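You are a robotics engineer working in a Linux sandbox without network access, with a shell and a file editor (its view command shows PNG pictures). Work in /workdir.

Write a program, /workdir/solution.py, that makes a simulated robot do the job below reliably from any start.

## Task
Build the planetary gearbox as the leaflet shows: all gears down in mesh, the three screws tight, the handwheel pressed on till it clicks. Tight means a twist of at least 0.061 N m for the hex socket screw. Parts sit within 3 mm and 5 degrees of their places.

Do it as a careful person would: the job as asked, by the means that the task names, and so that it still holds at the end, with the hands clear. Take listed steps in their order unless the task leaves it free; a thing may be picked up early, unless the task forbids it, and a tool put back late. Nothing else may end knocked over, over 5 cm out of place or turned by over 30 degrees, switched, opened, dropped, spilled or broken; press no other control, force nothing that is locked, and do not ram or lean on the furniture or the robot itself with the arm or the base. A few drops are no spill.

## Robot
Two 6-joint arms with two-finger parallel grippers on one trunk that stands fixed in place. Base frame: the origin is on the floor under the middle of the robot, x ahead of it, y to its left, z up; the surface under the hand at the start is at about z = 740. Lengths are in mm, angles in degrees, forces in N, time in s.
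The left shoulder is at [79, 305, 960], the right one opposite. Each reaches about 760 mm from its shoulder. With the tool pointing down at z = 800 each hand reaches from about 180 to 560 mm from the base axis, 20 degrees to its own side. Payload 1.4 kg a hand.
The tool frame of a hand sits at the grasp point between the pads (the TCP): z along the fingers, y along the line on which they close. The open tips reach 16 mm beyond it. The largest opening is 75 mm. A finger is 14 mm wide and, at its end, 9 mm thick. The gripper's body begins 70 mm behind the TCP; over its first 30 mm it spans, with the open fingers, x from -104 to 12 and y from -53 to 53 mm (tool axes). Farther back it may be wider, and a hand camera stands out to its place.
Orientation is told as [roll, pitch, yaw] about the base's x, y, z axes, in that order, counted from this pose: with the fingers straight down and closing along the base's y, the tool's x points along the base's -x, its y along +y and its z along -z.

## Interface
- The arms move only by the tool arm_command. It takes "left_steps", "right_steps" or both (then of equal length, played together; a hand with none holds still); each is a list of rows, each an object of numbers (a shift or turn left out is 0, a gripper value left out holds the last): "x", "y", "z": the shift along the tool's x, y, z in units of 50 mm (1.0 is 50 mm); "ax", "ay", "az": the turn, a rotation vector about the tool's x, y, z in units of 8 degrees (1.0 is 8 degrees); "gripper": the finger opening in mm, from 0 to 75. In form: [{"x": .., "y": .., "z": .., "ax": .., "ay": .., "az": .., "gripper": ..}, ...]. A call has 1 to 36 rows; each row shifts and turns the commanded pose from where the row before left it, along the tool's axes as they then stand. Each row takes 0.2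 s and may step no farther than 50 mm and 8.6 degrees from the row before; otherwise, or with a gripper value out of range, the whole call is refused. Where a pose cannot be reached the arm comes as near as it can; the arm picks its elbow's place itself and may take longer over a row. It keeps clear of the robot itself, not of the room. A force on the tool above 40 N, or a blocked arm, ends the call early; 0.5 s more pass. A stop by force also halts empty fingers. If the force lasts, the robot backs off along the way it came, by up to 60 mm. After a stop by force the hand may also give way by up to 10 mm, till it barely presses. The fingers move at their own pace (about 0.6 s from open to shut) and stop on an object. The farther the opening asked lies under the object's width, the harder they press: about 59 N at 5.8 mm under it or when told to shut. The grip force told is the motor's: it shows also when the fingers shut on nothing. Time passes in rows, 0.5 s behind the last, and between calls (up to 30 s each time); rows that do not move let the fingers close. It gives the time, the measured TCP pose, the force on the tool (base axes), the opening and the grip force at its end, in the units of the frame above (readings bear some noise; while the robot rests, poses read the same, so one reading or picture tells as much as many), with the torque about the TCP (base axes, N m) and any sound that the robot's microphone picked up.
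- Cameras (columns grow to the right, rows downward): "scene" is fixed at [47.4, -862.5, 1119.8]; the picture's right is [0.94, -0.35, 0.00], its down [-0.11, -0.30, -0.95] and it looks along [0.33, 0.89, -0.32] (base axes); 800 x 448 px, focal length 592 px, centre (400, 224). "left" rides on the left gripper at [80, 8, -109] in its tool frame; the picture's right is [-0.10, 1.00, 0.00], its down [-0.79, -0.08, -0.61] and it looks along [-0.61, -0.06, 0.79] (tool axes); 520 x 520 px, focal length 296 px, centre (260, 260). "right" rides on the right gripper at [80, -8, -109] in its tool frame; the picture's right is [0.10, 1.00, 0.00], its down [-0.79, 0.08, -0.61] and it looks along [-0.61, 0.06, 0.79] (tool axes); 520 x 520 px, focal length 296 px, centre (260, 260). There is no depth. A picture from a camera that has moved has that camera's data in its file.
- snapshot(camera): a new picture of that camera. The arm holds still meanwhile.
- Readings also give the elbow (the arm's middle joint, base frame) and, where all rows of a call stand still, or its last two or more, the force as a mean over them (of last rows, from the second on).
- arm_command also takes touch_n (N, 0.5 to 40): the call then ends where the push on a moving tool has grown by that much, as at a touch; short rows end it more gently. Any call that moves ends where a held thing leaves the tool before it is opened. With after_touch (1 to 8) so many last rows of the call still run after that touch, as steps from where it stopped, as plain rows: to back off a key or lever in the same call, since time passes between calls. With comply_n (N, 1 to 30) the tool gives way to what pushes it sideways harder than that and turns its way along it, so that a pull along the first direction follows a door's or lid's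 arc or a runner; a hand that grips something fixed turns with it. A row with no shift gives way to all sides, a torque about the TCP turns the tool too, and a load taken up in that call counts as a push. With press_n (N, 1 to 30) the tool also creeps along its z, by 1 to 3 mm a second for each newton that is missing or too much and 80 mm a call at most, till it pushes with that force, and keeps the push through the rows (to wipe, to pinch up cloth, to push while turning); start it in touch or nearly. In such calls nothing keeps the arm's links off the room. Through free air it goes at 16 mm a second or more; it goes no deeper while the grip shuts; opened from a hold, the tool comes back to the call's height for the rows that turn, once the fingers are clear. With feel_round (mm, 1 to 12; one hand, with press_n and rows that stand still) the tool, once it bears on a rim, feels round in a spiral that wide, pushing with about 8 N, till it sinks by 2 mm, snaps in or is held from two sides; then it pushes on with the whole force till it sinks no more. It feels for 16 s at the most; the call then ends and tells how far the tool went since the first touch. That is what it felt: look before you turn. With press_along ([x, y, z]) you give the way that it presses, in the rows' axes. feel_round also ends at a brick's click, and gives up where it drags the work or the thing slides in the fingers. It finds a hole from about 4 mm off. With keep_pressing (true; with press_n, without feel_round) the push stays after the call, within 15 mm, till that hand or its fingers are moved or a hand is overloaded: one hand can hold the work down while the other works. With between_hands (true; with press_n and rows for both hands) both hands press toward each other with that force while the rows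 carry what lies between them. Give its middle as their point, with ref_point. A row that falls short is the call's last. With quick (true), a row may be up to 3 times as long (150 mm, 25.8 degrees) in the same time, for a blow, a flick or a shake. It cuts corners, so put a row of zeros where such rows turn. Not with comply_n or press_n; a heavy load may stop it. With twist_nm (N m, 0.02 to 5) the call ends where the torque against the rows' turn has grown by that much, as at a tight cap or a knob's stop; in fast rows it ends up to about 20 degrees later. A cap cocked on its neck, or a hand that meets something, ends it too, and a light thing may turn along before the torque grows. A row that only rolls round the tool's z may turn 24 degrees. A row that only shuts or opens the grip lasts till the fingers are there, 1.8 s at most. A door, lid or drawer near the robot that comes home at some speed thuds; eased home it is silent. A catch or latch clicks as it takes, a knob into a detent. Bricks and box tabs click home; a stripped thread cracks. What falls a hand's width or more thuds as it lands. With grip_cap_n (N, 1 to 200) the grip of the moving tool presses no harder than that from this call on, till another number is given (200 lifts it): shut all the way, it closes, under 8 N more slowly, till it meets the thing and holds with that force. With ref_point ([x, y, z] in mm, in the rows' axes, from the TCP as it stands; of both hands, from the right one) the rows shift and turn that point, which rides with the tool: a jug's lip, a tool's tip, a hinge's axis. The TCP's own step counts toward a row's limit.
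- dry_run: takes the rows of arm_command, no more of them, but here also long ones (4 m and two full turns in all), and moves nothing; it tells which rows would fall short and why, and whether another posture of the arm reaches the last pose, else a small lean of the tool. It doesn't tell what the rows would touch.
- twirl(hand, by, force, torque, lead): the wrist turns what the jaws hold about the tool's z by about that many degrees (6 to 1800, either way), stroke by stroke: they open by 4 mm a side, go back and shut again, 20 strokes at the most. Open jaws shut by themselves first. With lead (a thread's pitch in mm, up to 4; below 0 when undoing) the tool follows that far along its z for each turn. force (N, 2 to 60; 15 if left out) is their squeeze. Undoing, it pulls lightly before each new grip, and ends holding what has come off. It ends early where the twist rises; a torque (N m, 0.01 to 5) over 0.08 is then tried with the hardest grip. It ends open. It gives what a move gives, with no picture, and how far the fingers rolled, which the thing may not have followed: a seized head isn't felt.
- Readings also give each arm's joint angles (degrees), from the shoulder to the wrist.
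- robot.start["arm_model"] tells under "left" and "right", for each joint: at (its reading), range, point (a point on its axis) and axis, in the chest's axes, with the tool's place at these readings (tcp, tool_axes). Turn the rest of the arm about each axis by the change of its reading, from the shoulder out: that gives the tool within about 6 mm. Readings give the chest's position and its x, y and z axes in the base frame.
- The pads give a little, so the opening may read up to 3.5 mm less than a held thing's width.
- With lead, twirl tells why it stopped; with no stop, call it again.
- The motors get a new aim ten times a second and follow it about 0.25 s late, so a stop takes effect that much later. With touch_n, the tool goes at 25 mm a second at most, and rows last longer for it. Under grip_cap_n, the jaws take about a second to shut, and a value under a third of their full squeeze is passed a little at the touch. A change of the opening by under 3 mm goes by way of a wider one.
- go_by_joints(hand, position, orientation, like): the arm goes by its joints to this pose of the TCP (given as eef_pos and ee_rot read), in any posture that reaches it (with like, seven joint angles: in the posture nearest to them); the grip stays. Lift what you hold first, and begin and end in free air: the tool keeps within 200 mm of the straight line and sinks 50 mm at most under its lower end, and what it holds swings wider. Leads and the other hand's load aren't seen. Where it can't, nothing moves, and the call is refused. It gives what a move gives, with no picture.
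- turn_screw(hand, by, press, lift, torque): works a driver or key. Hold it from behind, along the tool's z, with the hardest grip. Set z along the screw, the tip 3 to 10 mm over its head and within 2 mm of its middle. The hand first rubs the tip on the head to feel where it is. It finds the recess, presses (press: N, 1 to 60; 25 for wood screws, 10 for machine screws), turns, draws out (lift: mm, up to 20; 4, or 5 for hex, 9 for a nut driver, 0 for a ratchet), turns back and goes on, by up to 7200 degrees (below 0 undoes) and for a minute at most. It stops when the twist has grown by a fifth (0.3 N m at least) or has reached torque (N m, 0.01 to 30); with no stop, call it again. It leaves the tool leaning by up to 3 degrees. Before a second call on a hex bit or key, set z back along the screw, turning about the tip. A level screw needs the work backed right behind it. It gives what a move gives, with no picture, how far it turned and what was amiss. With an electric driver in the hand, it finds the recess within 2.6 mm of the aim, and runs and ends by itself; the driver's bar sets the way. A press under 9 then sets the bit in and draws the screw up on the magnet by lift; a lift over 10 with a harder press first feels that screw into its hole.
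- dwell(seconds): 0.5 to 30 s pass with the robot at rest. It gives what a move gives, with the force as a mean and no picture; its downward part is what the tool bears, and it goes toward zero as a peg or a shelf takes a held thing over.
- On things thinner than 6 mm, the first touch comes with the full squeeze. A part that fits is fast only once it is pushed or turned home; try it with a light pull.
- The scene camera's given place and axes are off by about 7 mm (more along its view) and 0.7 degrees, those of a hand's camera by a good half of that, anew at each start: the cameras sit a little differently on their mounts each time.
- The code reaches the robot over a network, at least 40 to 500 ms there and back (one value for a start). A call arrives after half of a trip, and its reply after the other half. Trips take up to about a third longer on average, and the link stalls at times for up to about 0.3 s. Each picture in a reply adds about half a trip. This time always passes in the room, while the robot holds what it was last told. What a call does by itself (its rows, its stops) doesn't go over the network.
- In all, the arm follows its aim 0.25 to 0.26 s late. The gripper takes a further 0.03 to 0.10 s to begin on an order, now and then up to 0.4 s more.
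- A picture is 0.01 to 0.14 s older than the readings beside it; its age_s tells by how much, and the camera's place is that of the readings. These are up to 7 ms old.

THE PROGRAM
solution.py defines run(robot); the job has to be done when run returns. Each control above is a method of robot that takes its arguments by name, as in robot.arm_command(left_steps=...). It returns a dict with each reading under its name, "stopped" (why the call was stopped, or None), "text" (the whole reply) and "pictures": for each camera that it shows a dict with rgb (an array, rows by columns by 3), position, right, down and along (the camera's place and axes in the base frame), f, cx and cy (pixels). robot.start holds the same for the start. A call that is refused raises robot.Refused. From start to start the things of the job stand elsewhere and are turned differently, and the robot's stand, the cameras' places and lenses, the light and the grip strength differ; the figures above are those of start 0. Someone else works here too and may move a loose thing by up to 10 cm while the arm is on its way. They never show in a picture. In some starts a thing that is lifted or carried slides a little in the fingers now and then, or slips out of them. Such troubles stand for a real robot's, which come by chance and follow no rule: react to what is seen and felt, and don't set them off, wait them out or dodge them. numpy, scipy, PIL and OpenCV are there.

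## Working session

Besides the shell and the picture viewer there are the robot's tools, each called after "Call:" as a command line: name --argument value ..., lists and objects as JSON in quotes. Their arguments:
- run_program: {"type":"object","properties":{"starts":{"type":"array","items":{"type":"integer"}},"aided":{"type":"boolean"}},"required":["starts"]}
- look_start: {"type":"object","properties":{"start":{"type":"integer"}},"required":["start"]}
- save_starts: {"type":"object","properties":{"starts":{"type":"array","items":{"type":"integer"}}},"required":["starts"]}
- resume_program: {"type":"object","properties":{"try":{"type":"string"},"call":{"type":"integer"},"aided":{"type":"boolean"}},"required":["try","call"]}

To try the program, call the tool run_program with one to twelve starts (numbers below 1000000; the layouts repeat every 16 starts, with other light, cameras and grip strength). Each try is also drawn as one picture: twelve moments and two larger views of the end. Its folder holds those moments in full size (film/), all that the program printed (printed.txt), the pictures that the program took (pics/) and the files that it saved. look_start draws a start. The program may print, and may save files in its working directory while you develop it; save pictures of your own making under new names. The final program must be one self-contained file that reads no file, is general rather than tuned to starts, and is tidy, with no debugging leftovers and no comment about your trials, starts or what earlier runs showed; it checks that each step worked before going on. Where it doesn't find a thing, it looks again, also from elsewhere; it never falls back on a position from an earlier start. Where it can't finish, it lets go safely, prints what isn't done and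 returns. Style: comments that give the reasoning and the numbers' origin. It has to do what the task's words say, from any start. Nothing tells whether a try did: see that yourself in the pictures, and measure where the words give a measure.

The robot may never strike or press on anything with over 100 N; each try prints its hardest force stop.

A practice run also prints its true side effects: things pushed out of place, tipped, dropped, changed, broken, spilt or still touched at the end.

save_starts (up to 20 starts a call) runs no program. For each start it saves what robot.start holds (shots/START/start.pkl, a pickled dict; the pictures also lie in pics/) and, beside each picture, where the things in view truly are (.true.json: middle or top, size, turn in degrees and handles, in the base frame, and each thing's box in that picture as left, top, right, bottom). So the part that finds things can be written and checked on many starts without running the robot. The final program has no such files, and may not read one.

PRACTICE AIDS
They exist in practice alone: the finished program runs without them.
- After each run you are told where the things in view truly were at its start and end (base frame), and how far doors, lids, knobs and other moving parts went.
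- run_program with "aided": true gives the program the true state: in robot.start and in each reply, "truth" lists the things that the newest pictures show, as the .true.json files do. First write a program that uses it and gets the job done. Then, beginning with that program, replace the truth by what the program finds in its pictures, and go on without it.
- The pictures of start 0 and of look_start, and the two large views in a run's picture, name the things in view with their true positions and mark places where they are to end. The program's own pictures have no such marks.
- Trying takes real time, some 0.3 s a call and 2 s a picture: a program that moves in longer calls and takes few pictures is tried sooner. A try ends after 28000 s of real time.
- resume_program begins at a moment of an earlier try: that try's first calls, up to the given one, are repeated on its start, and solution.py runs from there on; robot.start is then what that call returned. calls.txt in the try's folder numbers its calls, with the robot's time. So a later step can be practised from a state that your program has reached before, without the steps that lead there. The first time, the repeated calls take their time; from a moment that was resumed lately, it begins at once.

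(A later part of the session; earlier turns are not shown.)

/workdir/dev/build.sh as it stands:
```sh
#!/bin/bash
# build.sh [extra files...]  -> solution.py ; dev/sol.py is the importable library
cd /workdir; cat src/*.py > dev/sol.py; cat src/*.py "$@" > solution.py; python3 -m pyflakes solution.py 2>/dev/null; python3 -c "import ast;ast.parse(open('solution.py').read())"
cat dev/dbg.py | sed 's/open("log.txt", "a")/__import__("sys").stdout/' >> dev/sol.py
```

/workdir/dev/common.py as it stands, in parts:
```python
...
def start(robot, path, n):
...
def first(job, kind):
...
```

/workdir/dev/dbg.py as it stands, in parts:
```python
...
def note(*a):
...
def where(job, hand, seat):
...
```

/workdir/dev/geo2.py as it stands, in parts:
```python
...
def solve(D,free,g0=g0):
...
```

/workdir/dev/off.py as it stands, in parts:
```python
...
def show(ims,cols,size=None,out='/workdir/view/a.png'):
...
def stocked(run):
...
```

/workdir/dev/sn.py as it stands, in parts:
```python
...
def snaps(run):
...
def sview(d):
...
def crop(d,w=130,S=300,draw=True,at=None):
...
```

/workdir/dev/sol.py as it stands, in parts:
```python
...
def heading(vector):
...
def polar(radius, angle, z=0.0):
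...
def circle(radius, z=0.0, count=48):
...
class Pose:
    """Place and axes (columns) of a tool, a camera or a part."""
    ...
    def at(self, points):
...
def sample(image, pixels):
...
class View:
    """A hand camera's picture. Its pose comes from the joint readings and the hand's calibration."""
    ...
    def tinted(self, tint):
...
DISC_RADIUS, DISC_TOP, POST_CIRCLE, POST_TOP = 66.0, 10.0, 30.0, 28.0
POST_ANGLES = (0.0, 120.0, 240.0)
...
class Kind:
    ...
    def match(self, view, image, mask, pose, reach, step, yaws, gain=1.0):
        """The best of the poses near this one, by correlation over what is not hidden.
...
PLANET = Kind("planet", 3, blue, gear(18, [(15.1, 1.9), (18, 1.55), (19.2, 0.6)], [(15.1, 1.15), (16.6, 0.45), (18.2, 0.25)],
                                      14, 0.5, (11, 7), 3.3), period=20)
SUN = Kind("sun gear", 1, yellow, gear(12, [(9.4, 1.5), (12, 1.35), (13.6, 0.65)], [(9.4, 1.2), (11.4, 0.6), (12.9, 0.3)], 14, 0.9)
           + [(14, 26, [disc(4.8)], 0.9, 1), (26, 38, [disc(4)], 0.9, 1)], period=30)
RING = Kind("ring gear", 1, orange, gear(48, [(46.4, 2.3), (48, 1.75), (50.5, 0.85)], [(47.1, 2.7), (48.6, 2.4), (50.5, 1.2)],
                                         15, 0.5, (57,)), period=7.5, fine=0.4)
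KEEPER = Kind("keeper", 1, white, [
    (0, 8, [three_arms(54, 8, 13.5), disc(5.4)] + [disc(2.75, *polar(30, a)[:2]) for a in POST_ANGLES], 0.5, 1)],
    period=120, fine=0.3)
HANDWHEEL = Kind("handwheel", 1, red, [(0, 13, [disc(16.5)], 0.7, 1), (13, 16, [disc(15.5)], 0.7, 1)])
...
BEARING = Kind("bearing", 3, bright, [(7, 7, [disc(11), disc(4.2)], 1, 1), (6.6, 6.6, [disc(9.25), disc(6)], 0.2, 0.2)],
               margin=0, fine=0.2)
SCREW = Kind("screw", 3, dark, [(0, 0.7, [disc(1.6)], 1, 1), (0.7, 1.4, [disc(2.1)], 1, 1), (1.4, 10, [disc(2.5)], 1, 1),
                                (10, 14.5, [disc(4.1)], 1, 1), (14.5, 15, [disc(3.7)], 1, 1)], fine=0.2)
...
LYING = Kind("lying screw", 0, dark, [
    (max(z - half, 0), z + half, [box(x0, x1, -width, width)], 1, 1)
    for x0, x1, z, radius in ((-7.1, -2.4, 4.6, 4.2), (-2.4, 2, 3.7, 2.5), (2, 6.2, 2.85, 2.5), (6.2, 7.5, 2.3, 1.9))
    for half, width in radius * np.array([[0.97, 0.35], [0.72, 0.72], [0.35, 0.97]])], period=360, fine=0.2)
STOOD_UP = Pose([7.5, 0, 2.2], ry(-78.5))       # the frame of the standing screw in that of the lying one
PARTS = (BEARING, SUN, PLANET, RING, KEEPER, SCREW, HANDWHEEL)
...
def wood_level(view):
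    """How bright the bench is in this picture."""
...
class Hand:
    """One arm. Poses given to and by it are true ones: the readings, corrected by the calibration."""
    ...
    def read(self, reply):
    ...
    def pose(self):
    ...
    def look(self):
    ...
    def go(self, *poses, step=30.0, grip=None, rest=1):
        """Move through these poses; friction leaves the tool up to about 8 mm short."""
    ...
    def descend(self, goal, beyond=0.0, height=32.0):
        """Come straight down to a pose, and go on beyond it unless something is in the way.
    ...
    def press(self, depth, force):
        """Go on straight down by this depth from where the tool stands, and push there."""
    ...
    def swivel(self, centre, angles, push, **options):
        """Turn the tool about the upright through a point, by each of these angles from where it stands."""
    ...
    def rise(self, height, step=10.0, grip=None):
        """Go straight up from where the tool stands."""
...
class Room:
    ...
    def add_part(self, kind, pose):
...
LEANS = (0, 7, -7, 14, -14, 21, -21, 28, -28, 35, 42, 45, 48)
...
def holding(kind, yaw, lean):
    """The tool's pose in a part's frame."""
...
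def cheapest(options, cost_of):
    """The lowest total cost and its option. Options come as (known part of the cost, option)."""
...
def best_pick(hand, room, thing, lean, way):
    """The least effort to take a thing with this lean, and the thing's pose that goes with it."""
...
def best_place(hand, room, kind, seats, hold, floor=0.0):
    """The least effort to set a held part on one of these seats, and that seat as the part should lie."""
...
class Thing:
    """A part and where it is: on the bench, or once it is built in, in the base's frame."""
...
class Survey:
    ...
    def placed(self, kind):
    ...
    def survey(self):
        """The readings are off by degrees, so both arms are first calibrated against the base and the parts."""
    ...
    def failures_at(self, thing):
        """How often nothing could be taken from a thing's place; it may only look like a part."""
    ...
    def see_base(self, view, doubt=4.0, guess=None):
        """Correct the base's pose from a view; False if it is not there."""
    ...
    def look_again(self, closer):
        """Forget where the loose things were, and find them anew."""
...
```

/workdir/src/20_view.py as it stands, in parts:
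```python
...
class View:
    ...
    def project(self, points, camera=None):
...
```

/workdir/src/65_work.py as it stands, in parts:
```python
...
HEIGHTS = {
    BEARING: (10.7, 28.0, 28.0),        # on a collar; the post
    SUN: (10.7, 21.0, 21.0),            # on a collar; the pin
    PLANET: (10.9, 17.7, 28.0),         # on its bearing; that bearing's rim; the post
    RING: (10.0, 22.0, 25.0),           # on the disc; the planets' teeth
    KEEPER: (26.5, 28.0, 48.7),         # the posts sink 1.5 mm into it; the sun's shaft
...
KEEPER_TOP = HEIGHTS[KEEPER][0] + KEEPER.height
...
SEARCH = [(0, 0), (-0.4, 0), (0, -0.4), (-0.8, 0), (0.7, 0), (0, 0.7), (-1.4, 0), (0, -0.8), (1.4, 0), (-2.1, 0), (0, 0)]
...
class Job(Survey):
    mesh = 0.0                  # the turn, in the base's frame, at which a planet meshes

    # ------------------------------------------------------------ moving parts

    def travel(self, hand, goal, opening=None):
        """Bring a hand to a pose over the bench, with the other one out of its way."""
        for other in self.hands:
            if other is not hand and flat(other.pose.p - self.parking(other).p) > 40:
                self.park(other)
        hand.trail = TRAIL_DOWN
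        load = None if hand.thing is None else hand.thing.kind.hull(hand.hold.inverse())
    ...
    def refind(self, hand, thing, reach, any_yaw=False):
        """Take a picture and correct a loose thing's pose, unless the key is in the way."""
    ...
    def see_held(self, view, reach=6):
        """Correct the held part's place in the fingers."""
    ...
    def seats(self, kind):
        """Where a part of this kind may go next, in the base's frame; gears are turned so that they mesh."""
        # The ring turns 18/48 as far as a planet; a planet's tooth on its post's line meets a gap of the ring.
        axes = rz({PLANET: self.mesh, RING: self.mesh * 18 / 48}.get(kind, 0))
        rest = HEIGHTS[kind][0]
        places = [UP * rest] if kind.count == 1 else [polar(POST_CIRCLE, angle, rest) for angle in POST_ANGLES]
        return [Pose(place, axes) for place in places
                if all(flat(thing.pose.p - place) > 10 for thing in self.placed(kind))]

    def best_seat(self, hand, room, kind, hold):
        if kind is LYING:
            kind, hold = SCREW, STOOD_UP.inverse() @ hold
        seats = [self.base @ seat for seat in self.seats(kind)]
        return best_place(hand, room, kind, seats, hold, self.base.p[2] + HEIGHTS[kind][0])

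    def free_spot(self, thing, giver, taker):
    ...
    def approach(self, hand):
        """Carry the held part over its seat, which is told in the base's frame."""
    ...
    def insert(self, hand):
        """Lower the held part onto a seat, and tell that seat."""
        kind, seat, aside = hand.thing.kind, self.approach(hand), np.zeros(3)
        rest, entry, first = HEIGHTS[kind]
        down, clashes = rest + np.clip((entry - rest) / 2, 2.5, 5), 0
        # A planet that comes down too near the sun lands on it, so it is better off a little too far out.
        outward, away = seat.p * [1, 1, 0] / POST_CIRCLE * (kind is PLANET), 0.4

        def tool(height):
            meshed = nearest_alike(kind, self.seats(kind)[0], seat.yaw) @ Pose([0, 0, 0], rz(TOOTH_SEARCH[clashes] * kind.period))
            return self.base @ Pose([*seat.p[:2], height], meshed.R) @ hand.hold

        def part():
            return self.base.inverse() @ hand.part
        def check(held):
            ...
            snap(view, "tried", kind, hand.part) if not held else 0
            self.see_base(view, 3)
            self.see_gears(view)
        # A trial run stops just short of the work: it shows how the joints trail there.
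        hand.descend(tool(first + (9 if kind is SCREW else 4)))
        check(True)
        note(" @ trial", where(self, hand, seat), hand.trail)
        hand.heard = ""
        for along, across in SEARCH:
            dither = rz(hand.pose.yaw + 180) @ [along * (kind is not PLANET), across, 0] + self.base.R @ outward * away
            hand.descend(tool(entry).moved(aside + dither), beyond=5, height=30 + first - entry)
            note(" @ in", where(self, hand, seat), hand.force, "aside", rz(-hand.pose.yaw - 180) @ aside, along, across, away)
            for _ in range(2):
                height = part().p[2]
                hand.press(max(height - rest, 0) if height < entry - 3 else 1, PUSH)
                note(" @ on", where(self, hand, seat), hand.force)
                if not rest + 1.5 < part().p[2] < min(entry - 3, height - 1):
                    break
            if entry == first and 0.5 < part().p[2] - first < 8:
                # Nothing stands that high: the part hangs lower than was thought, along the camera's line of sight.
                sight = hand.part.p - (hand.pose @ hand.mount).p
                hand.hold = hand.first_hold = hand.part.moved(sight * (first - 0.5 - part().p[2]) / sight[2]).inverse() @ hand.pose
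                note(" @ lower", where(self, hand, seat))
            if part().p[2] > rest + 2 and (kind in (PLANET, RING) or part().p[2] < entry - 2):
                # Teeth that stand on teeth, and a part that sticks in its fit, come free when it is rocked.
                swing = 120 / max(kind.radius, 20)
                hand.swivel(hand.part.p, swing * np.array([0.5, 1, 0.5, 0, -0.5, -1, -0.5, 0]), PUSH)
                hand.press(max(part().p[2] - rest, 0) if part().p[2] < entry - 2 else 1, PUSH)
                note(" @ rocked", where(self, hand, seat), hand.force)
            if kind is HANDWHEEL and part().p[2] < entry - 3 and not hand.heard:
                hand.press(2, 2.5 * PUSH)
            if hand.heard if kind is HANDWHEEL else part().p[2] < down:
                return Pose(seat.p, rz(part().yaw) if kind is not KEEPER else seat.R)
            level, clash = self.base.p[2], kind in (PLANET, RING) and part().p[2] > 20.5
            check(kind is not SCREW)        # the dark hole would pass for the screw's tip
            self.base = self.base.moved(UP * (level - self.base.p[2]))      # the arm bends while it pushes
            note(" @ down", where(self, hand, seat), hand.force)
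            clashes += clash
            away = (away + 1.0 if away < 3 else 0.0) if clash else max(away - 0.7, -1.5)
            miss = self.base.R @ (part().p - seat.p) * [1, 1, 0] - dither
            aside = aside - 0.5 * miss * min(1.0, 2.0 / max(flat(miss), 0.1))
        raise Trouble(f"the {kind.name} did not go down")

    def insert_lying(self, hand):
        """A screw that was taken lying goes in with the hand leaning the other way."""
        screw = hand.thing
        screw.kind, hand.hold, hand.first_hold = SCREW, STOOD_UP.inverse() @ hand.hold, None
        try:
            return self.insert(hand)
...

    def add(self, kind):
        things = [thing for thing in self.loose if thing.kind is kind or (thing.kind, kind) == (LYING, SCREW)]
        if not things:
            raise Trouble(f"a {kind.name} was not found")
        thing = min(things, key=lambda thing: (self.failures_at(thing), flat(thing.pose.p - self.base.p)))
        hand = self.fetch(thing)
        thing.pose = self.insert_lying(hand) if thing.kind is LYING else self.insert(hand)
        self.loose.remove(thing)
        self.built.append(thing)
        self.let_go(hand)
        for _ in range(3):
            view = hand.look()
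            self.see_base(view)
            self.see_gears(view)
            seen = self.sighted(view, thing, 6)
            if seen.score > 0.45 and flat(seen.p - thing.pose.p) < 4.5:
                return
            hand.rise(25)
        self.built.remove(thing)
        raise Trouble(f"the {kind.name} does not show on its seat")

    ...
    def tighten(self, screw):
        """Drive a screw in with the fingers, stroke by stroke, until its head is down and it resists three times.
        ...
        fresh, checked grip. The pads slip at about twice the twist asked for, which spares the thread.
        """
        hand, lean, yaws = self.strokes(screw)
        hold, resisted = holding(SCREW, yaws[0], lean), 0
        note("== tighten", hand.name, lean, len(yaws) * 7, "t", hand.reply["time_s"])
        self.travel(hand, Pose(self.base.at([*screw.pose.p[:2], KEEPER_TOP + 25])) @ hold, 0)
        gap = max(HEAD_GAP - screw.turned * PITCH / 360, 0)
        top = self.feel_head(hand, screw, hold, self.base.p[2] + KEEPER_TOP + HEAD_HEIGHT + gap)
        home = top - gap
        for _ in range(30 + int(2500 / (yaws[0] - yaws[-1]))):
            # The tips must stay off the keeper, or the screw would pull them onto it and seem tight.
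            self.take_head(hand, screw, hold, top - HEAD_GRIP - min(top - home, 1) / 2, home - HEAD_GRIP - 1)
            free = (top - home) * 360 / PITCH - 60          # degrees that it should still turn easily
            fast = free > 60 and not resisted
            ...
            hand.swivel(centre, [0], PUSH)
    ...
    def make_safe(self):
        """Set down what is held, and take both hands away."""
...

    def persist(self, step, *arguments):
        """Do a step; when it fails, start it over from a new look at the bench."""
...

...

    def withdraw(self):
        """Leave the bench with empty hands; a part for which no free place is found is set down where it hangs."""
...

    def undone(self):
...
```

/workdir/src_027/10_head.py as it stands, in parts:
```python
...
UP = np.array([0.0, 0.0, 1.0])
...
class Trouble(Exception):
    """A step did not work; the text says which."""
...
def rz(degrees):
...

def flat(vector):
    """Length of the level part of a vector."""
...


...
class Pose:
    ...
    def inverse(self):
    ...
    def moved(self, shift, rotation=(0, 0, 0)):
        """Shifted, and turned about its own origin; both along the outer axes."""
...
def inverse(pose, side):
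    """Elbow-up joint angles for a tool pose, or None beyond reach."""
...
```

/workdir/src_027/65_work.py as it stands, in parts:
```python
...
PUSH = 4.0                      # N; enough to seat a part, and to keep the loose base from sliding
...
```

```bash
cd /workdir/dev; cat > t65.py <<'E'
import re,glob,numpy as np,sys
REST={'bearing':10.7,'sun gear':10.7,'planet':10.9,'ring gear':10.0,'keeper':26.5,'screw':28.5,'handwheel':39}
rows=[]
num=lambda s:[float(x) for x in re.findall(r'-?\d+\.?\d*',s)]
for f in sorted(glob.glob('/workdir/runs/02[5-9]_*/log.txt')):
    bz=0;cur=None;level=None;run=f.split('/')[3][9:]
    for l in open(f):
        m=re.match(r'== (.*?) \[(\S+) (\S+) (\S+)\] (\w+) (\w+) (\S+)',l)
        if m: cur=dict(run=run,kind=m[1],hand=m[6],lean=int(m[7]),slid=0,n=0,new=f.split('/')[3]>='028')
        elif l.startswith('=='): cur=None
        elif l.startswith(' base [') :
            d=num(l)[2]
            if abs(bz+d)<=8: bz+=d
        elif cur and 'SLID' in l: cur['slid']=1
        elif cur and l.startswith(' shut'): cur['gz']=num(l)[4]
        elif cur and l.startswith(' @ in'): cur['n']+=1;level=bz;cur['in']=num(l)[:3];cur['end']=num(l)[:3];cur['bz']=bz
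        elif cur and re.match(' @ (on|rocked)',l): cur['end']=num(l)[:3];cur['f']=num(l)[8]
        elif cur and l.startswith(' @ down'):
            if cur['new']: bz=level
        elif cur and l.startswith(' built') and 'end' in cur and cur['kind'] in REST: rows.append(cur);cur=None
for k in REST:
    R=[r for r in rows if r['kind']==k]
    e=np.array([r['end'][2]-REST[k] for r in R]);b=np.array([r['bz'] for r in R]);a=np.array([r['end'][0] for r in R])
    if len(R)>3: print(k,len(R),'e %.1f±%.1f  world %.1f±%.1f  bz %.1f±%.1f corr(e,bz) %.2f  along %.1f±%.1f corr(e,along) %.2f'%(e.mean(),e.std(),(e+b).mean(),(e+b).std(),b.mean(),b.std(),np.corrcoef(e,b)[0,1],a.mean(),a.std(),np.corrcoef(e,a)[0,1]))
for run in sorted({r['run'] for r in rows}):
    print(run,' '.join(f"{r['hand'][0]}{r['kind'][:2]}{'*'*r['slid']}:{r['end'][2]-REST[r['kind']]:.1f}/{r['bz']:.1f}" for r in rows if r['run']==run)[:230])
E
python3 t65.py
```

```text
bearing 33 e -0.1±0.7  world -0.6±1.4  bz -0.5±1.2 corr(e,bz) 0.07  along -0.8±1.0 corr(e,along) -0.04
sun gear 10 e 0.0±1.7  world 0.2±1.7  bz 0.1±0.5 corr(e,bz) -0.15  along -0.1±0.5 corr(e,along) -0.28
planet 29 e 0.3±1.5  world -0.4±1.9  bz -0.7±1.1 corr(e,bz) 0.11  along -1.9±1.2 corr(e,along) -0.18
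ring gear 8 e -0.1±1.4  world 0.0±1.4  bz 0.1±0.9 corr(e,bz) -0.32  along -1.4±1.0 corr(e,along) -0.72
keeper 8 e 0.1±1.1  world -0.9±1.6  bz -1.1±0.8 corr(e,bz) 0.36  along -0.4±1.0 corr(e,along) -0.43
screw 21 e -0.7±0.6  world -1.0±0.9  bz -0.3±0.8 corr(e,bz) -0.22  along -0.3±1.0 corr(e,along) 0.59
handwheel 5 e -0.5±0.6  world -1.0±0.6  bz -0.5±0.3 corr(e,bz) 0.01  along -1.5±0.2 corr(e,along) -0.49
103 rbe:-0.7/0.9 rbe:-0.6/0.0 rbe:-0.9/0.1 rsu:-0.7/0.9 lpl:2.8/1.1 lpl:-1.0/-0.8 lpl:3.2/-0.1 lri:2.2/-0.2 lke:1.8/0.1 lsc:0.1/-0.8 rsc:-1.2/1.8 lsc:-1.8/0.4 lha:-0.2/-0.7
105 rbe:0.5/-1.8
114 rbe:-0.2/-0.1 rbe:-1.9/-0.4 rbe:0.1/-2.2 rsu:-1.9/-0.1 rpl:0.0/-2.0 rpl:-1.8/0.2 rpl:-1.4/-1.9 rri:-1.1/0.1 rke:-0.7/-2.2 rsc:-2.2/-0.3 rsc:-1.4/-0.2 rsc:-1.1/-1.1 rha:-1.1/-0.3
118 rbe:1.0/-0.2 rbe:0.6/0.2 rbe:0.1/0.5 rsu:4.9/-0.2 rpl:0.9/0.2 lpl:1.9/-1.3 lpl*:-0.1/-1.8 rri:-0.2/1.0 rke:1.5/-0.5 rsc:0.4/-0.6 rsc:0.4/-0.2
121 rbe:1.1/-1.8 rbe:-0.8/-2.1 rbe:-0.6/-1.9 rsu:0.0/-0.5 rpl*:-1.0/-0.4 rpl:0.0/-0.4 rpl:1.8/-2.2 rri:1.6/0.2 rke*:-0.9/-0.9 rsc:-0.7/-0.6 rsc:-0.9/-0.2 rsc:-0.6/-2.2 rha:-0.3/-0.8
122 rbe:-0.3/-0.1 rbe:0.7/-0.3 rbe:-0.6/-1.4 rsu:-0.5/-0.0 lpl:1.0/-1.4 lpl:0.0/-1.9 lpl:1.5/-1.4 lri*:0.9/-1.6 rke:0.8/-2.0 rsc:-0.4/-0.2 rsc:-0.7/0.7 rsc:-1.1/0.2 rha:0.3/-0.1
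132 rbe:1.1/0.8 rbe:0.1/0.8 rbe:-0.1/0.5 rsu:0.7/0.7 lpl:-2.9/-1.9 lpl:2.7/-1.6 rpl:0.8/1.0
133 rbe:0.2/0.0 rbe:-0.2/-0.2
134 rbe:0.3/0.2 rbe:0.2/0.6 rbe:-0.3/0.9 rsu:-0.4/0.7 rpl:0.3/0.6 lpl:-1.2/-0.9 rpl:2.3/0.7 rri:-1.0/1.6 rke:0.2/-0.2 rsc:0.1/0.2 rsc:-0.8/0.0
136 rbe:-0.1/0.5 rbe:0.7/0.2 rbe:-0.3/0.3 rsu:-0.2/0.3 rpl:-0.8/0.9 rpl:1.3/1.0
98 rbe:-1.3/0.0 rbe:0.2/-1.8 rbe:-1.2/0.1 rsu:-0.3/-0.4 rpl:-1.0/-0.4 rpl:-1.5/-0.4 rpl:-0.7/-0.1 rri:-1.7/-0.3 rke:-1.6/-0.8 rsc:-0.5/-0.3 rsc:-0.4/-1.0
99 rbe:-1.1/-2.2 rbe:0.2/-3.0 rbe:-0.5/-3.4 lsu:-1.2/0.0 lpl:0.4/-1.3 lpl:-0.8/0.2 rpl:0.8/-2.6 lri:-1.4/0.2 lke:-0.1/-2.1 lsc:-0.8/-0.9 lsc:-0.7/-0.3 lsc:-0.9/-0.6 lha:-1.2/-0.4
```

```bash
cd /workdir; grep -h "built screw" runs/02[3-8]_*/log.txt | awk '{printf "%s ",$(NF-1)}'; echo; sed -n '/^# A screw that has fallen/,/^PARTS/p' src/30_parts.py | cut -c1-200; cd dev; cat > t66.py <<'E'
from sn import *
D=snaps('028_start134')
for a,b,c in((66,67,68),(71,72,73)):
    va,vb,vc=[sview(D[i]) for i in(a,b,c)];pa,pb,pc=[Pose(*D[i]['pose']) for i in(a,b,c)]
    head=[-4.6,0,4.2]
    u=polar(1,heading(pa.p-va.camera.p))
    def ray(v,p):
        e=v.camera.p;h=p.at(head);return np.array([e@u,e[2]]),np.array([(h-e)@u,(h-e)[2]])
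    (e1,d1),(e2,d2),(e3,d3)=ray(va,pa),ray(vb,pb),ray(vc,pc)
    t=np.linalg.solve(np.column_stack([d1,-d2]),e2-e1);X=e1+d1*t[0]
    print('R lookout head',(e1+d1).round(1),'elev',round(np.degrees(np.arctan2(-d1[1],d1[0]))),'touch view',(e2+d2).round(1),'triangulated',X.round(1))
    for v in(vb,vc):
        k=v.tool.at([6,0,16]);print('R   corner',round(k@u,1),round(k[2],1),'lean',round(np.degrees(np.arccos(-v.tool.R[2,2])),1))
    t=np.linalg.solve(np.column_stack([d1,-d3]),e3-e1);print('R   with held',(e1+d1*t[0]).round(1))
E
python3 t66.py | grep "^R"; python3 - <<'E'
from sn import *
D=snaps('028_start134');show([crop(D[i],50,400,draw=False) for i in(68,73,75)],3)
E
```

```text
0.89 0.93 0.92 0.96 0.91 0.93 0.95 0.95 0.86 0.92 0.96 0.97 0.88 0.93 0.95 0.94 0.96 0.96 0.91 0.94 0.95 0.96 0.95 0.95 0.86 0.92 0.73 0.96 
# A screw that has fallen over rests on its head's edge and its tip, which points along x and 11.5 degrees down.
LYING = Kind("lying screw", 0, dark, [
    (max(z - half, 0), z + half, [box(x0, x1, -width, width)], 1, 1)
    for x0, x1, z, radius in ((-7.1, -2.4, 4.6, 4.2), (-2.4, 2, 3.7, 2.5), (2, 6.2, 2.85, 2.5), (6.2, 7.5, 2.3, 1.9))
    for half, width in radius * np.array([[0.97, 0.35], [0.72, 0.72], [0.35, 0.97]])], period=360, fine=0.2)
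STOOD_UP = Pose([7.5, 0, 2.2], ry(-78.5))       # the frame of the standing screw in that of the lying one
PARTS = (BEARING, SUN, PLANET, RING, KEEPER, SCREW, HANDWHEEL)
R lookout head [-52.6 744.2] elev 40 touch view [-54.6 739.5] triangulated [-44.7 737.5]
R   corner -52.1 736.2 lean 45.0
R   corner -46.9 736.8 lean 45.3
R   with held [-50. 742.]
R lookout head [-54.3 744.2] elev 41 touch view [-58.4 741.5] triangulated [-49.  739.6]
R   corner -55.9 738.1 lean 45.2
R   corner -51.7 738.8 lean 45.2
R   with held [-51.  741.3]
```

View /workdir/view/a.png

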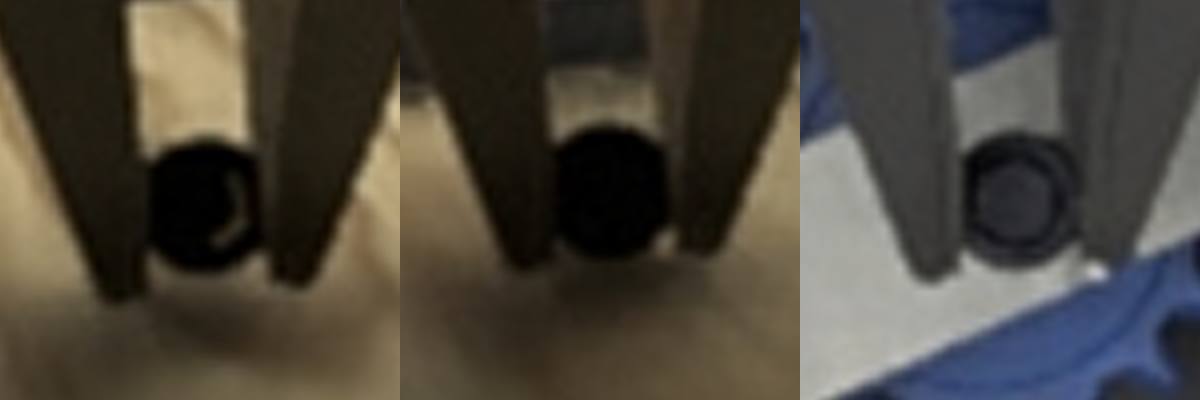

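```bash
cd /workdir/dev; python3 - <<'E'
from sn import *
D=snaps('028_start134');ims=[]
for i in(67,72,68):
    d=D[i];v=sview(d);w=70;S=420;at=v.tool.at([6,0,16]);c=v.project(at)
    im=crop(d,w,S,draw=False,at=at);M=np.array([[-S/w,0,S/2+c[0]*S/w],[0,-S/w,S/2+c[1]*S/w]])
    o=11.25 if i!=68 else 3.35
    for s in(1,-1):
        for p,col in(([6,s*o,16],(0,255,0)),([-6,s*o,16],(255,0,0)),([7,s*o,6],(0,255,255))):
            x,y=v.project(v.tool.at(p))@M[:,:2].T+M[:,2];cv2.circle(im,(int(x),int(y)),2,col,-1)
    ims.append(im)
show(ims,3)
E
grep -n "^def finger_edges" -A32 ../src/20_view.py
```

```text
274:def finger_edges(views):
275-    """Where the open fingers' outlines lie in these views of one hand: points, pixels and normals.
276-
277-    The fingers keep their place in the picture while the bench goes by, so the median picture shows
278-    them dark on an even ground.
279-    """
280-    view = views[0]
281-    image = blur(np.median([v.rgb[..., 0] for v in views], 0).astype(np.float32), 0.7)
282-    points, directions = finger_points(np.mean([v.opening for v in views]))
283-    mount = camera_mount(view.hand.side)
284-    along = view.project(points + 0.01 * directions, mount) - view.project(points, mount)
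285-    normals = along[:, ::-1] * [1, -1] / np.linalg.norm(along, axis=1, keepdims=True)
286-    coarse = blur(np.log(image + 10), 2)
287-    ticks = np.arange(-14, 14.1, 2)                 # the mounts differ by up to about 10 mm
288-    shifts = np.stack(np.meshgrid(ticks, ticks, ticks), -1).reshape(-1, 3)
289-    pixels = view.project(points - shifts[:, None], mount)
290-    contrast = np.mean(sample(coarse, pixels + 2.5 * normals) - sample(coarse, pixels - 2.5 * normals), 1)
291-    shift = shifts[np.nanargmax(contrast)]
292-    for reach in (5, 3, 2):
293-        edges, rise = edge_search(image, view.project(points - shift, mount), normals, reach)
294-        good = rise > 0.3 * np.median(rise)
295-        shift = least_squares(lambda x: np.sum((view.project(points - x, mount) - edges) * normals, 1)[good],
296-                              shift, loss="soft_l1", f_scale=0.3).x
297-    return points[good], edges[good], normals[good]
298-
299-
300-def calibrate(hands, base, marks=()):
301-    """Fit each arm's joint offsets and camera mount, and the base's place, to all that was seen.
302-
303-    marks holds, for each part that several views show, a list of (view, point on the part).
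304-    The expected spreads: joint readings 1.5 degrees, mounts 4 mm and 0.3 degrees (from the
305-    description); play in the joints leaves 1 mm and 0.2 degrees in each sighting.
306-    """
```

View /workdir/view/a.png

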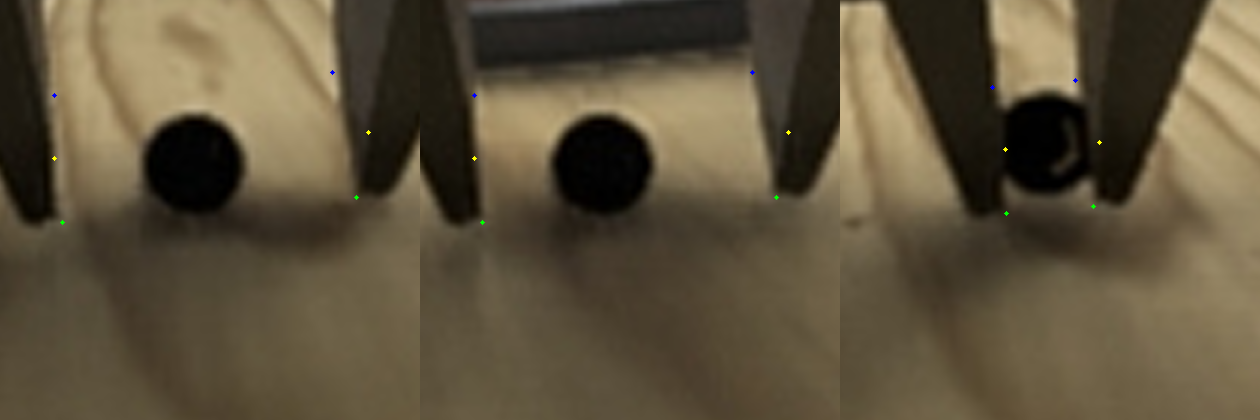

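```bash
cd /workdir; python3 - <<'E'
p='src/65_work.py';s=open(p).read()
def rep(a,b):
    global s
    assert s.count(a)==1,(s.count(a),a)
    s=s.replace(a,b)
rep('''        places = [UP * rest] if kind.count == 1 else [polar(POST_CIRCLE, angle, rest) for angle in POST_ANGLES]
        return [Pose(place, axes) for place in places
                if all(flat(thing.pose.p - place) > 10 for thing in self.placed(kind))]
''','''        places = [UP * rest] if kind.count == 1 else [polar(POST_CIRCLE, angle, rest) for angle in self.posts]
        free = [Pose(place, axes) for place in places if all(flat(thing.pose.p - place) > 10 for thing in self.placed(kind))]
        return free[:1] if kind is PLANET else free

    def order_posts(self):
        """Neighbouring planets leave the fingers little room, so the post where that matters most is served first."""
        def as_last(angle):
            room, rest = self.room(), HEIGHTS[PLANET][0]
            for other in (angle - 120, angle + 120):
                room.add_part(PLANET, self.base @ Pose(polar(POST_CIRCLE, other, rest)))
            seat = self.base @ Pose(polar(POST_CIRCLE, angle, rest), rz(self.mesh))
            grasps = [((lean / 10) ** 2, (hand, holding(PLANET, 0, lean))) for hand, lean in product(self.hands, LEANS[:5])]
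            return cheapest(grasps, lambda grasp: best_place(grasp[0], room, PLANET, [seat], grasp[1], seat.p[2])[0])[0]
        self.posts = sorted(POST_ANGLES, key=as_last, reverse=True)
        note("posts", self.posts, [as_last(angle) for angle in self.posts])
''')
rep('''    mesh = 0.0                  # the turn, in the base's frame, at which a planet meshes
''','''    mesh = 0.0                  # the turn, in the base's frame, at which a planet meshes
    posts = POST_ANGLES         # in the order in which they get their planets
''')
rep('''        thing = min(things, key=lambda thing: (self.failures_at(thing), flat(thing.pose.p - self.base.p)))
''','''        if kind is PLANET and not self.placed(PLANET):
            self.order_posts()
        # A lying screw needs the most room, so it gets the first choice of a hole.
        thing = min(things, key=lambda thing: (self.failures_at(thing), thing.kind is not LYING, flat(thing.pose.p - self.base.p)))
''')
old=s[s.index("        for along, across in SEARCH:"):s.index("    def add(self, kind):")]
new='''        for along, across in SEARCH:
            # Planets seem about 0.5 mm nearer to the camera than they are.
            dither = rz(hand.pose.yaw + 180) @ [along / 2 - 0.5 if kind is PLANET else along, across, 0] + self.base.R @ outward * away
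            hand.descend(tool(entry).moved(aside + dither), beyond=5, height=30 + first - entry)
            note(" @ in", where(self, hand, seat), hand.force, "aside", rz(-hand.pose.yaw - 180) @ aside, along, across, away)
            miss = self.base.R @ (part().p - seat.p) * [1, 1, 0] - dither
            aside = shortened(aside - shortened(miss, 2.0) / 2, 2.5)
            for _ in range(2):
                height = part().p[2]
                hand.press(max(height - rest, 0) if height < entry - 3 else 1, PUSH)
                note(" @ on", where(self, hand, seat), hand.force)
                if not rest + 1.5 < part().p[2] < min(entry - 3, height - 1):
                    break
            if entry == first and 0.5 < part().p[2] - first < 8:
                # Nothing stands that high: the part hangs lower than was thought, along the camera's line of sight.
                sight = hand.part.p - (hand.pose @ hand.mount).p
                hand.hold = hand.first_hold = hand.part.moved(sight * (first - 0.5 - part().p[2]) / sight[2]).inverse() @ hand.pose
                note(" @ lower", where(self, hand, seat))
            if part().p[2] > rest + 2 and (kind in (PLANET, RING) or part().p[2] < entry - 2):
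                # Teeth that stand on teeth, and a part that sticks in its fit, come free when it is rocked.
                swing = 120 / max(kind.radius, 20)
                hand.swivel(hand.part.p, swing * np.array([0.5, 1, 0.5, 0, -0.5, -1, -0.5, 0]), PUSH)
                hand.press(max(part().p[2] - rest, 0) if part().p[2] < entry - 2 else 1, PUSH)
                note(" @ rocked", where(self, hand, seat), hand.force)
            if kind is HANDWHEEL and part().p[2] < entry - 3 and not hand.heard:
                hand.press(2, 2.5 * PUSH)
            # A gear that gets into its seat again and again, but not down, is held up by the fingers.
            entered += kind in (PLANET, RING) and part().p[2] < entry - 2.2
            if hand.heard if kind is HANDWHEEL else part().p[2] < down or entered > 2:
                return Pose(seat.p, rz(part().yaw) if kind is not KEEPER else seat.R)
            level, height = self.base.p[2], part().p[2]
            check(kind is not SCREW)        # the dark hole would pass for the screw's tip
            self.base = self.base.moved(UP * (level - self.base.p[2]))      # the arm bends while it pushes
            note(" @ down", where(self, hand, seat), hand.force)
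            clashes += kind in (PLANET, RING) and height > 20.5
            if height > entry + 1.2:
                away = away + 1.0 if away < 3 else 0.0
            elif height > entry - 2.2:
                away = max(away - 0.7, -0.6)
        raise Trouble(f"the {kind.name} did not go down")

    def insert_lying(self, hand):
        """A screw that was taken lying goes in with the hand leaning the other way.

        It would swivel between the pads under a push, so it is only lowered; and it is only let go when
        the camera, which now looks along it, shows the white keeper all round its head.
        """
        screw = hand.thing
        screw.kind, hand.hold, hand.first_hold = SCREW, STOOD_UP.inverse() @ hand.hold, None
        try:
            seat, aside = self.approach(hand), np.zeros(3)
            for height in (9, -3, -3, -3, -3, -3):
                goal = self.base @ Pose([*seat.p[:2], KEEPER_TOP + height], seat.R)
                hand.descend(goal.moved(aside) @ hand.hold, beyond=1.5 * (height < 0), height=30)
                miss = (hand.part.p - goal.p) * [1, 1, 0]
                view = hand.look()
                self.see_held(view)
                self.see_base(view, 3)
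                place = self.base.inverse().at(hand.part.p)
                around = hand.part.at([0, 0, SCREW.height]) + np.outer([-7, -6, 6, 7], polar(1, hand.pose.yaw))
                light = sample(view.tinted(white), view.project(around)) / wood_level(view)
                note(" @ lowered", where(self, hand, seat), hand.force, light, truly(self, hand))
                if height < 0 and light.min() < 0.25:
                    raise Trouble("the screw has swivelled in the fingers")
                if place[2] < KEEPER_TOP - 2.5 and flat(place - seat.p) < 1.2:
                    return seat
                aside = shortened(aside - 0.6 * miss * (height < 0), 2.5)
            raise Trouble("the screw did not go down")
        except Trouble:
            screw.kind, hand.hold, hand.first_hold = LYING, STOOD_UP @ hand.hold, None
            raise

'''
s=s.replace(old,new)
rep("        down, clashes = rest + np.clip((entry - rest) / 2, 2.5, 5), 0\n","        down, clashes, entered = rest + np.clip((entry - rest) / 2, 2.5, 5), 0, 0\n")
rep('''        home = top - gap
''','''        if top < self.base.p[2] + KEEPER_TOP + 2.2:
            self.built.remove(screw)
            raise Trouble("a screw is not in its hole")
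        home = top - gap
''')
old=s[s.index("    def persist(self"):s.index("    def withdraw(self)")]
new='''    def persist(self, step):
        """Do a step; when it fails, start it over from a new look at the bench."""
        for failures in range(6):
            try:
                if failures:
                    self.make_safe()
                    self.look_again(closer=failures > 1)
                return step()
            except Trouble as trouble:
                print(f"A step failed: {trouble}.")
                note("!! trouble", trouble)
        raise Trouble("one step failed six times")

    def advance(self):
        """The next step in the leaflet's order: bearings, sun, planets, ring, keeper, screws, handwheel."""
        kind = next(kind for kind in PARTS if len(self.placed(kind)) < kind.count)
        slack = [screw for screw in self.placed(SCREW) if not screw.tight]
        # All three screws go in before one is turned: they keep the keeper on its posts.
        if slack and kind is HANDWHEEL:
            self.tighten(slack[0])
        else:
            self.add(kind)

    def build(self):
        self.survey()
        self.persist(self.take_stock)
        for _ in range(24):             # 16 steps, and some that may have to be done again
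            if self.undone():
                self.persist(self.advance)

'''
s=s.replace(old,new)
open(p,'w').write(s)
p='src/10_head.py';s=open(p).read()
i=s.index("def flat(");j=s.index("\n\n\n",i)
s=s[:j]+'''


def shortened(shift, most):
    return shift * min(1.0, most / max(flat(shift), 1e-6))'''+s[j:]
open(p,'w').write(s)
E
grep -n "^def flat" -A8 src/10_head.py; grep -n "^def wood_level" -A8 src/*.py; grep -n "^def white" -A5 src/*.py;grep -n "^def dark" -A5 src/*.py; cat dev/dbg.py | sed -n 1,70p; cat dev/r7.py; cat shots/*/pics/000_right.true.json 2>/dev/null | head -c 600; ls shots | head -3
```

```text
78:def flat(vector):
79-    """Length of the level part of a vector."""
80-    return float(np.hypot(vector[0], vector[1]))
81-
82-
83-def shortened(shift, most):
84-    return shift * min(1.0, most / max(flat(shift), 1e-6))
85-
86-
src/30_parts.py:237:def wood_level(view):
src/30_parts.py-238-    """How bright the bench is in this picture."""
src/30_parts.py-239-    return float(np.median(np.append(view.rgb[..., 0][view.tinted(wood) > 0], 150)))
src/30_parts.py-240-
src/30_parts.py-241-
src/30_parts.py-242-def blobs(mask):
src/30_parts.py-243-    """Middle, area and longest extent (pixels) of each patch in a mask."""
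src/30_parts.py-244-    _, _, stats, middles = cv2.connectedComponentsWithStats(mask.astype(np.uint8))
src/30_parts.py-245-    return zip(middles[1:], stats[1:, 4], stats[1:, 2:4].max(1))
src/30_parts.py:53:def white(rgb):
src/30_parts.py-54-    r, g, b = channels(rgb)
src/30_parts.py-55-    return np.maximum(np.minimum(r, 3 * b - 2 * r), 0)
src/30_parts.py-56-
src/30_parts.py-57-
src/30_parts.py-58-def bright(rgb):
src/30_parts.py:62:def dark(rgb):
src/30_parts.py-63-    """How much darker a spot is than what lies round it."""
src/30_parts.py-64-    r = channels(rgb, 0.4)[0]
src/30_parts.py-65-    return 1 - r / cv2.morphologyEx(blur(r, 1.0), cv2.MORPH_CLOSE, np.ones((25, 25), np.uint8))
src/30_parts.py-66-
src/30_parts.py-67-

# ---- development only
import pickle, time
np.set_printoptions(suppress=True, linewidth=200, precision=2)
_log = open("log.txt", "a")
def note(*a):
    def f(x):
        return f"{x:.2f}" if isinstance(x, (float, np.floating)) else " ".join(map(f, x)) if isinstance(x, (tuple, list)) else "[" + " ".join(f"{v:.1f}" for v in x.ravel()) + "]" if isinstance(x, np.ndarray) else str(x)
    print(*map(f, a), file=_log, flush=True)
def keep(name, obj):
    pickle.dump(obj, open(name + ".pkl", "wb"))
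def freeze(job):
    """Picklable state of a job."""
    return dict(base=(job.base.p, job.base.R), hands=[dict(name=h.name, offsets=h.offsets, mount=(h.mount.p, h.mount.R),
        fingers=h.fingers and h.fingers[1], sightings=[(q, s.p, s.R) for q, s in h.sightings]) for h in job.hands])
def frozen_view(v):
    return dict(hand=v.hand.name, jpg=cv2.imencode('.jpg',np.clip(np.rint(v.rgb),0,255).astype(np.uint8)[...,::-1],[cv2.IMWRITE_JPEG_QUALITY,97,cv2.IMWRITE_JPEG_SAMPLING_FACTOR,cv2.IMWRITE_JPEG_SAMPLING_FACTOR_444])[1], q=v.q, opening=v.opening, focal=v.focal, centre=v.centre)

_snaps = []
def snap(view, tag, kind=None, pose=None):
    d = frozen_view(view); d.update(offsets=view.hand.offsets, mount=(view.hand.mount.p, view.hand.mount.R), tag=tag,
        kind=kind and kind.name, pose=pose and (pose.p, pose.R))
    _snaps.append(0)
    note("   #", len(_snaps) - 1, tag)
    with open("snaps.pkl" if __name__ != "sol" else "/dev/null", "ab") as f:
        pickle.dump(d, f)
def thaw_job(robot, path):
    S = pickle.load(open(path, "rb"))
    job = Job(robot)
    for h, d in zip(job.hands, S["state"]["hands"]):
        h.offsets, h.mount = d["offsets"], Pose(*d["mount"])
    job.base, job.board = Pose(*S["state"]["base"]), Pose(*S["board"])
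    job.bench = Bench.__new__(Bench); job.bench.__dict__.update(S["bench"])
    K = {k.name: k for k in PARTS}
    job.loose = [Thing(K[n], Pose(p, R)) for n, p, R in S["loose"]]
    job.built = [Thing(K[n], Pose(p, R)) for n, p, R in S.get("built", [])]
    return job
def freeze_job(job, name):
    keep(name, dict(state=freeze(job), loose=[(t.kind.name, t.pose.p, t.pose.R) for t in job.loose], built=[(t.kind.name, t.pose.p, t.pose.R) for t in job.built],
        board=(job.board.p, job.board.R), bench=job.bench.__dict__))

def torques(h):
    q = h.q; P = forward(q, h.side); Q = forward(q + 0.01 * np.eye(6), h.side)
    J = np.column_stack([(Q.p - P.p) / 1000 / np.radians(0.01), [turn_vector(R @ P.R.T) / 0.01 for R in Q.R]])
    return J @ np.concatenate([h.force, h.reply[h.name + "_moment"]])
class Counted:
    def __init__(s, robot, n): s.r, s.n = robot, n
    def __getattr__(s, k):
        f = getattr(s.r, k)
        if k in ("start", "Refused"): return f
        def g(**a):
            s.n += 1
            return f(**a)
        return g

def where(job, hand, seat):
    p = job.base.inverse() @ hand.part
    return np.array([*(rz(job.base.yaw - hand.pose.yaw - 180) @ (p.p - seat.p))[:2], p.p[2], wrap(p.yaw - seat.yaw), *p.R[:2, 2] * 57.3])
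_run = run
def run(robot):
    import traceback, resource
    try:
        _run(robot)
    except Exception:
        note(traceback.format_exc()); print("CRASH", traceback.format_exc()[-300:])
    note("maxrss MB", resource.getrusage(resource.RUSAGE_SELF).ru_maxrss / 1024, "cpu", time.process_time())
{"time_s": 0.0, "things": [{"name": "gearbox base", "centre": [278.0, -87.0, 754.0], "size": [132.0, 132.0, 28.0], "yaw": -42.0, "tilt": 0, "foot_top_z": [740.0, 768.0], "box": [441, 34, 520, 176]}, {"name": "ball bearing", "centre": [435.0, -194.0, 761.0], "size": [22.0, 22.0, 7.0], "yaw": -90.0, "tilt": 0, "foot_top_z": [758.0, 765.0], "box": [361, 237, 381, 254]}, {"name": "planet gear", "centre": [556.0, 236.0, 747.0], "size": [39.0, 39.0, 14.0], "yaw": 148.0, "tilt": 0, "foot_top_z": [740.0, 754.0]}, {"name": "ball bearing", "centre": [412.0, -239.0, 755.0], "size": [22.0, 22.0, 7.0], "ya0
1
10
```

```bash
cd /workdir; cat >> dev/dbg.py <<'E'
_truth = [None]
def _look(self):
    reply = self.robot.snapshot(camera=self.name); _truth[0] = reply.get("truth")
    return View(self, reply["pictures"][self.name])
Hand.look = _look
def truly(job, hand):
    T = _truth[0]
    if not T: return ""
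    T = T["things"] if isinstance(T, dict) else T
    B = [t for t in T if t["name"] == "gearbox base"]; S = [t for t in T if "screw" in t["name"]]
    if not B or not S: return "T-"
    s = min(S, key=lambda t: np.linalg.norm(np.array(t["centre"]) - hand.pose.p)); c = np.array(s["centre"])
    posts = [np.array(B[0]["centre"]) + polar(POST_CIRCLE, B[0]["yaw"] + a) for a in POST_ANGLES]
    d = c - min(posts, key=lambda p: flat(p - c))
    return f"TRUE {np.round((rz(-hand.pose.yaw - 180) @ d)[:2], 1)} tip {c[2] - 747.5:.1f} foot {s['foot_top_z'][0] - 740} tilt {s['tilt']}"
E
cat > dev/x8.py <<'E'

_build = Job.build
def topple(job, thing):
    hand = job.hands[0] if thing.pose.p[1] < 0 else job.hands[1]
    cost, pose = best_pick(hand, job.room(thing), thing, 0, 0)
    tool = pose @ holding(SCREW, 0, 0); side = tool.R[:, 1]
    job.travel(hand, tool.moved(UP * 45), 22)
    job.refind(hand, thing, 15)
    tool = Pose(thing.pose.p, pose.R) @ holding(SCREW, 0, 0)
    hand.descend(tool.moved(-UP * 3))
    hand.go(tool.moved(side * 17 - UP * 3), step=3)
    hand.rise(50)
def build(self):
    self.survey(); self.persist(self.take_stock)
    if not any(t.kind is LYING for t in self.loose) or not self.robot.start.get("truth"):
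        for _ in range(24):
            if self.undone(): self.persist(self.advance)
        return
    for t in [t for t in self.loose if t.kind is SCREW]:
        topple(self, t)
    self.make_safe(); self.look_again(False)
    self.persist(lambda: self.add(KEEPER))
    for _ in range(3):
        self.persist(lambda: self.add(SCREW))
        note("  after", truly(self, min(self.hands, key=lambda h: h.pose.p[2])))
Job.build = build
E
dev/build.sh dev/dbg.py dev/x8.py dev/r7.py; cd dev; cat > t67.py <<'E'
from ev import *
for run in('028_start136','028_start134'):
    job=stocked(run);job.built.append(Thing(SUN,job.seats(SUN)[0]));job.loose=[t for t in job.loose if t.kind not in(SUN,BEARING)]
    t=time.time();job.order_posts();print('R',time.time()-t)
    for _ in range(3):
        c=min((job.best_seat(h,job.room(),PLANET,holding(PLANET,0,l))[0]+(l/10)**2,h.name,l) for h in job.hands for l in LEANS[:7]);print('R',c);job.built.append(Thing(PLANET,job.seats(PLANET)[0]))
    job.built.append(Thing(RING,job.seats(RING)[0]));job.built.append(Thing(KEEPER,job.seats(KEEPER)[0]));job.loose=[t for t in job.loose if t.kind in(HANDWHEEL,)]
    for h in job.hands:
      for l in(42,45,48):
        hold=STOOD_UP.inverse()@holding(LYING,0,l)
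        print('R',h.name,l,[round(best_place(h,job.room(),SCREW,[job.base@s],hold,job.base.p[2]+28.5)[0],1) for s in job.seats(SCREW)])
E
python3 t67.py | grep "^R\|^posts"
```

```text
posts 0.00 120.00 240.00 6.17 3.85 0.59
R 1.2639594078063965
R (np.float64(4.6098115600843625), 'right', -14)
R (np.float64(3.8514683721052054), 'right', -7)
R (np.float64(0.5934660750138111), 'right', -7)
R right 42 [np.float64(4.5), np.float64(4.5), np.float64(4.5)]
R right 45 [np.float64(4.2), np.float64(4.2), np.float64(4.2)]
R right 48 [np.float64(3.9), np.float64(3.9), np.float64(3.9)]
R left 42 [np.float64(5.0), inf, inf]
R left 45 [np.float64(4.7), inf, inf]
R left 48 [np.float64(4.4), inf, inf]
posts 120.00 240.00 0.00 2.35 0.21 0.03
R 0.5579445362091064
R (np.float64(1.9354300502232178), 'right', -7)
R (np.float64(0.2057444923409234), 'right', 0)
R (np.float64(0.030623543018832713), 'right', 0)
R right 42 [np.float64(4.6), np.float64(4.6), np.float64(4.7)]
R right 45 [np.float64(4.3), np.float64(4.3), np.float64(4.3)]
R right 48 [np.float64(4.0), np.float64(4.0), np.float64(4.0)]
R left 42 [np.float64(5.1), np.float64(4.9), np.float64(4.8)]
R left 45 [np.float64(5.3), np.float64(4.7), np.float64(4.6)]
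R left 48 [np.float64(5.3), np.float64(4.4), np.float64(4.3)]
```

```bash
cd /workdir; python3 - <<'E'
p='src/65_work.py';s=open(p).read()
a="        return best_place(hand, room, kind, seats, hold, self.base.p[2] + HEIGHTS[kind][0])\n"
assert a in s
s=s.replace(a,"        floor = KEEPER_TOP + 1 if kind is SCREW else HEIGHTS[kind][0]       # what is lower cannot be in the way\n        return best_place(hand, room, kind, seats, hold, self.base.p[2] + floor)\n")
open(p,'w').write(s)
E
dev/build.sh dev/dbg.py dev/x8.py dev/r7.py; cd dev; python3 - <<'E' | grep "^R\|pegs\|leaning\|refind"
from sn import *
import types
for run,idx in(('028_start133',(6,12)),('028_start136',(0,1,8)),('028_start132',(0,1,13,14))):
    D=snaps(run);job=stocked(run)
    for i in idx:
        v=sview(D[i]);p=Pose(*D[i]['pose']);th=min([t for t in job.loose if t.kind is BEARING],key=lambda t:flat(t.pose.p-p.p))
        hand=types.SimpleNamespace(look=lambda:v,pose=v.tool,mount=v.hand.mount)
        job.refind(hand,th,15,True);print('R',run,i,th.pose.p,th.askew)
E
```

```text
 pegs 44.59 47.59 0.63
 refind bearing [-0.3 0.4 0.0] 0.00 0.89 1.00 False
R 028_start133 6 [ 392.94 -194.53  752.  ] False
 pegs 16.58 14.27 0.69
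 leaning 0.85 0.55
 refind bearing [-2.4 -1.9 0.0] 0.00 0.85 1.00 False
R 028_start133 12 [ 440.32 -224.59  752.  ] True
 pegs 14.71 17.79 0.53
 leaning 0.96 0.66
 refind bearing [-1.4 -1.2 0.0] 0.00 0.96 1.00 False
R 028_start136 0 [ 367.35 -255.57  752.  ] True
 pegs 13.75 17.94 0.51
 leaning 0.93 0.48
 refind bearing [-0.3 -0.5 0.0] 0.00 0.93 1.00 False
R 028_start136 1 [ 367.02 -256.02  752.  ] True
 pegs 2.98 0.83 0.51
 refind bearing [-5.2 0.0 6.0] 0.00 0.84 1.00 False
R 028_start136 8 [ 380.62 -341.18  758.  ] False
 pegs 3.62 0.83 0.50
 refind bearing [-2.5 -0.3 6.0] 0.00 0.67 1.00 False
R 028_start132 0 [ 445.92 -227.96  758.  ] False
 pegs 1.41 1.41 0.00
 refind bearing [-0.1 0.6 0.0] 0.00 0.69 1.00 False
R 028_start132 1 [ 445.86 -227.32  758.  ] False
 pegs 21.39 27.47 0.68
 refind bearing [1.3 -2.4 0.0] 0.00 0.85 1.00 False
R 028_start132 13 [ 426.81 -320.72  752.  ] False
 refind bearing [0.2 -0.8 0.0] 0.00 0.66 1.00 True
R 028_start132 14 [ 426.53 -320.98  752.  ] False
```

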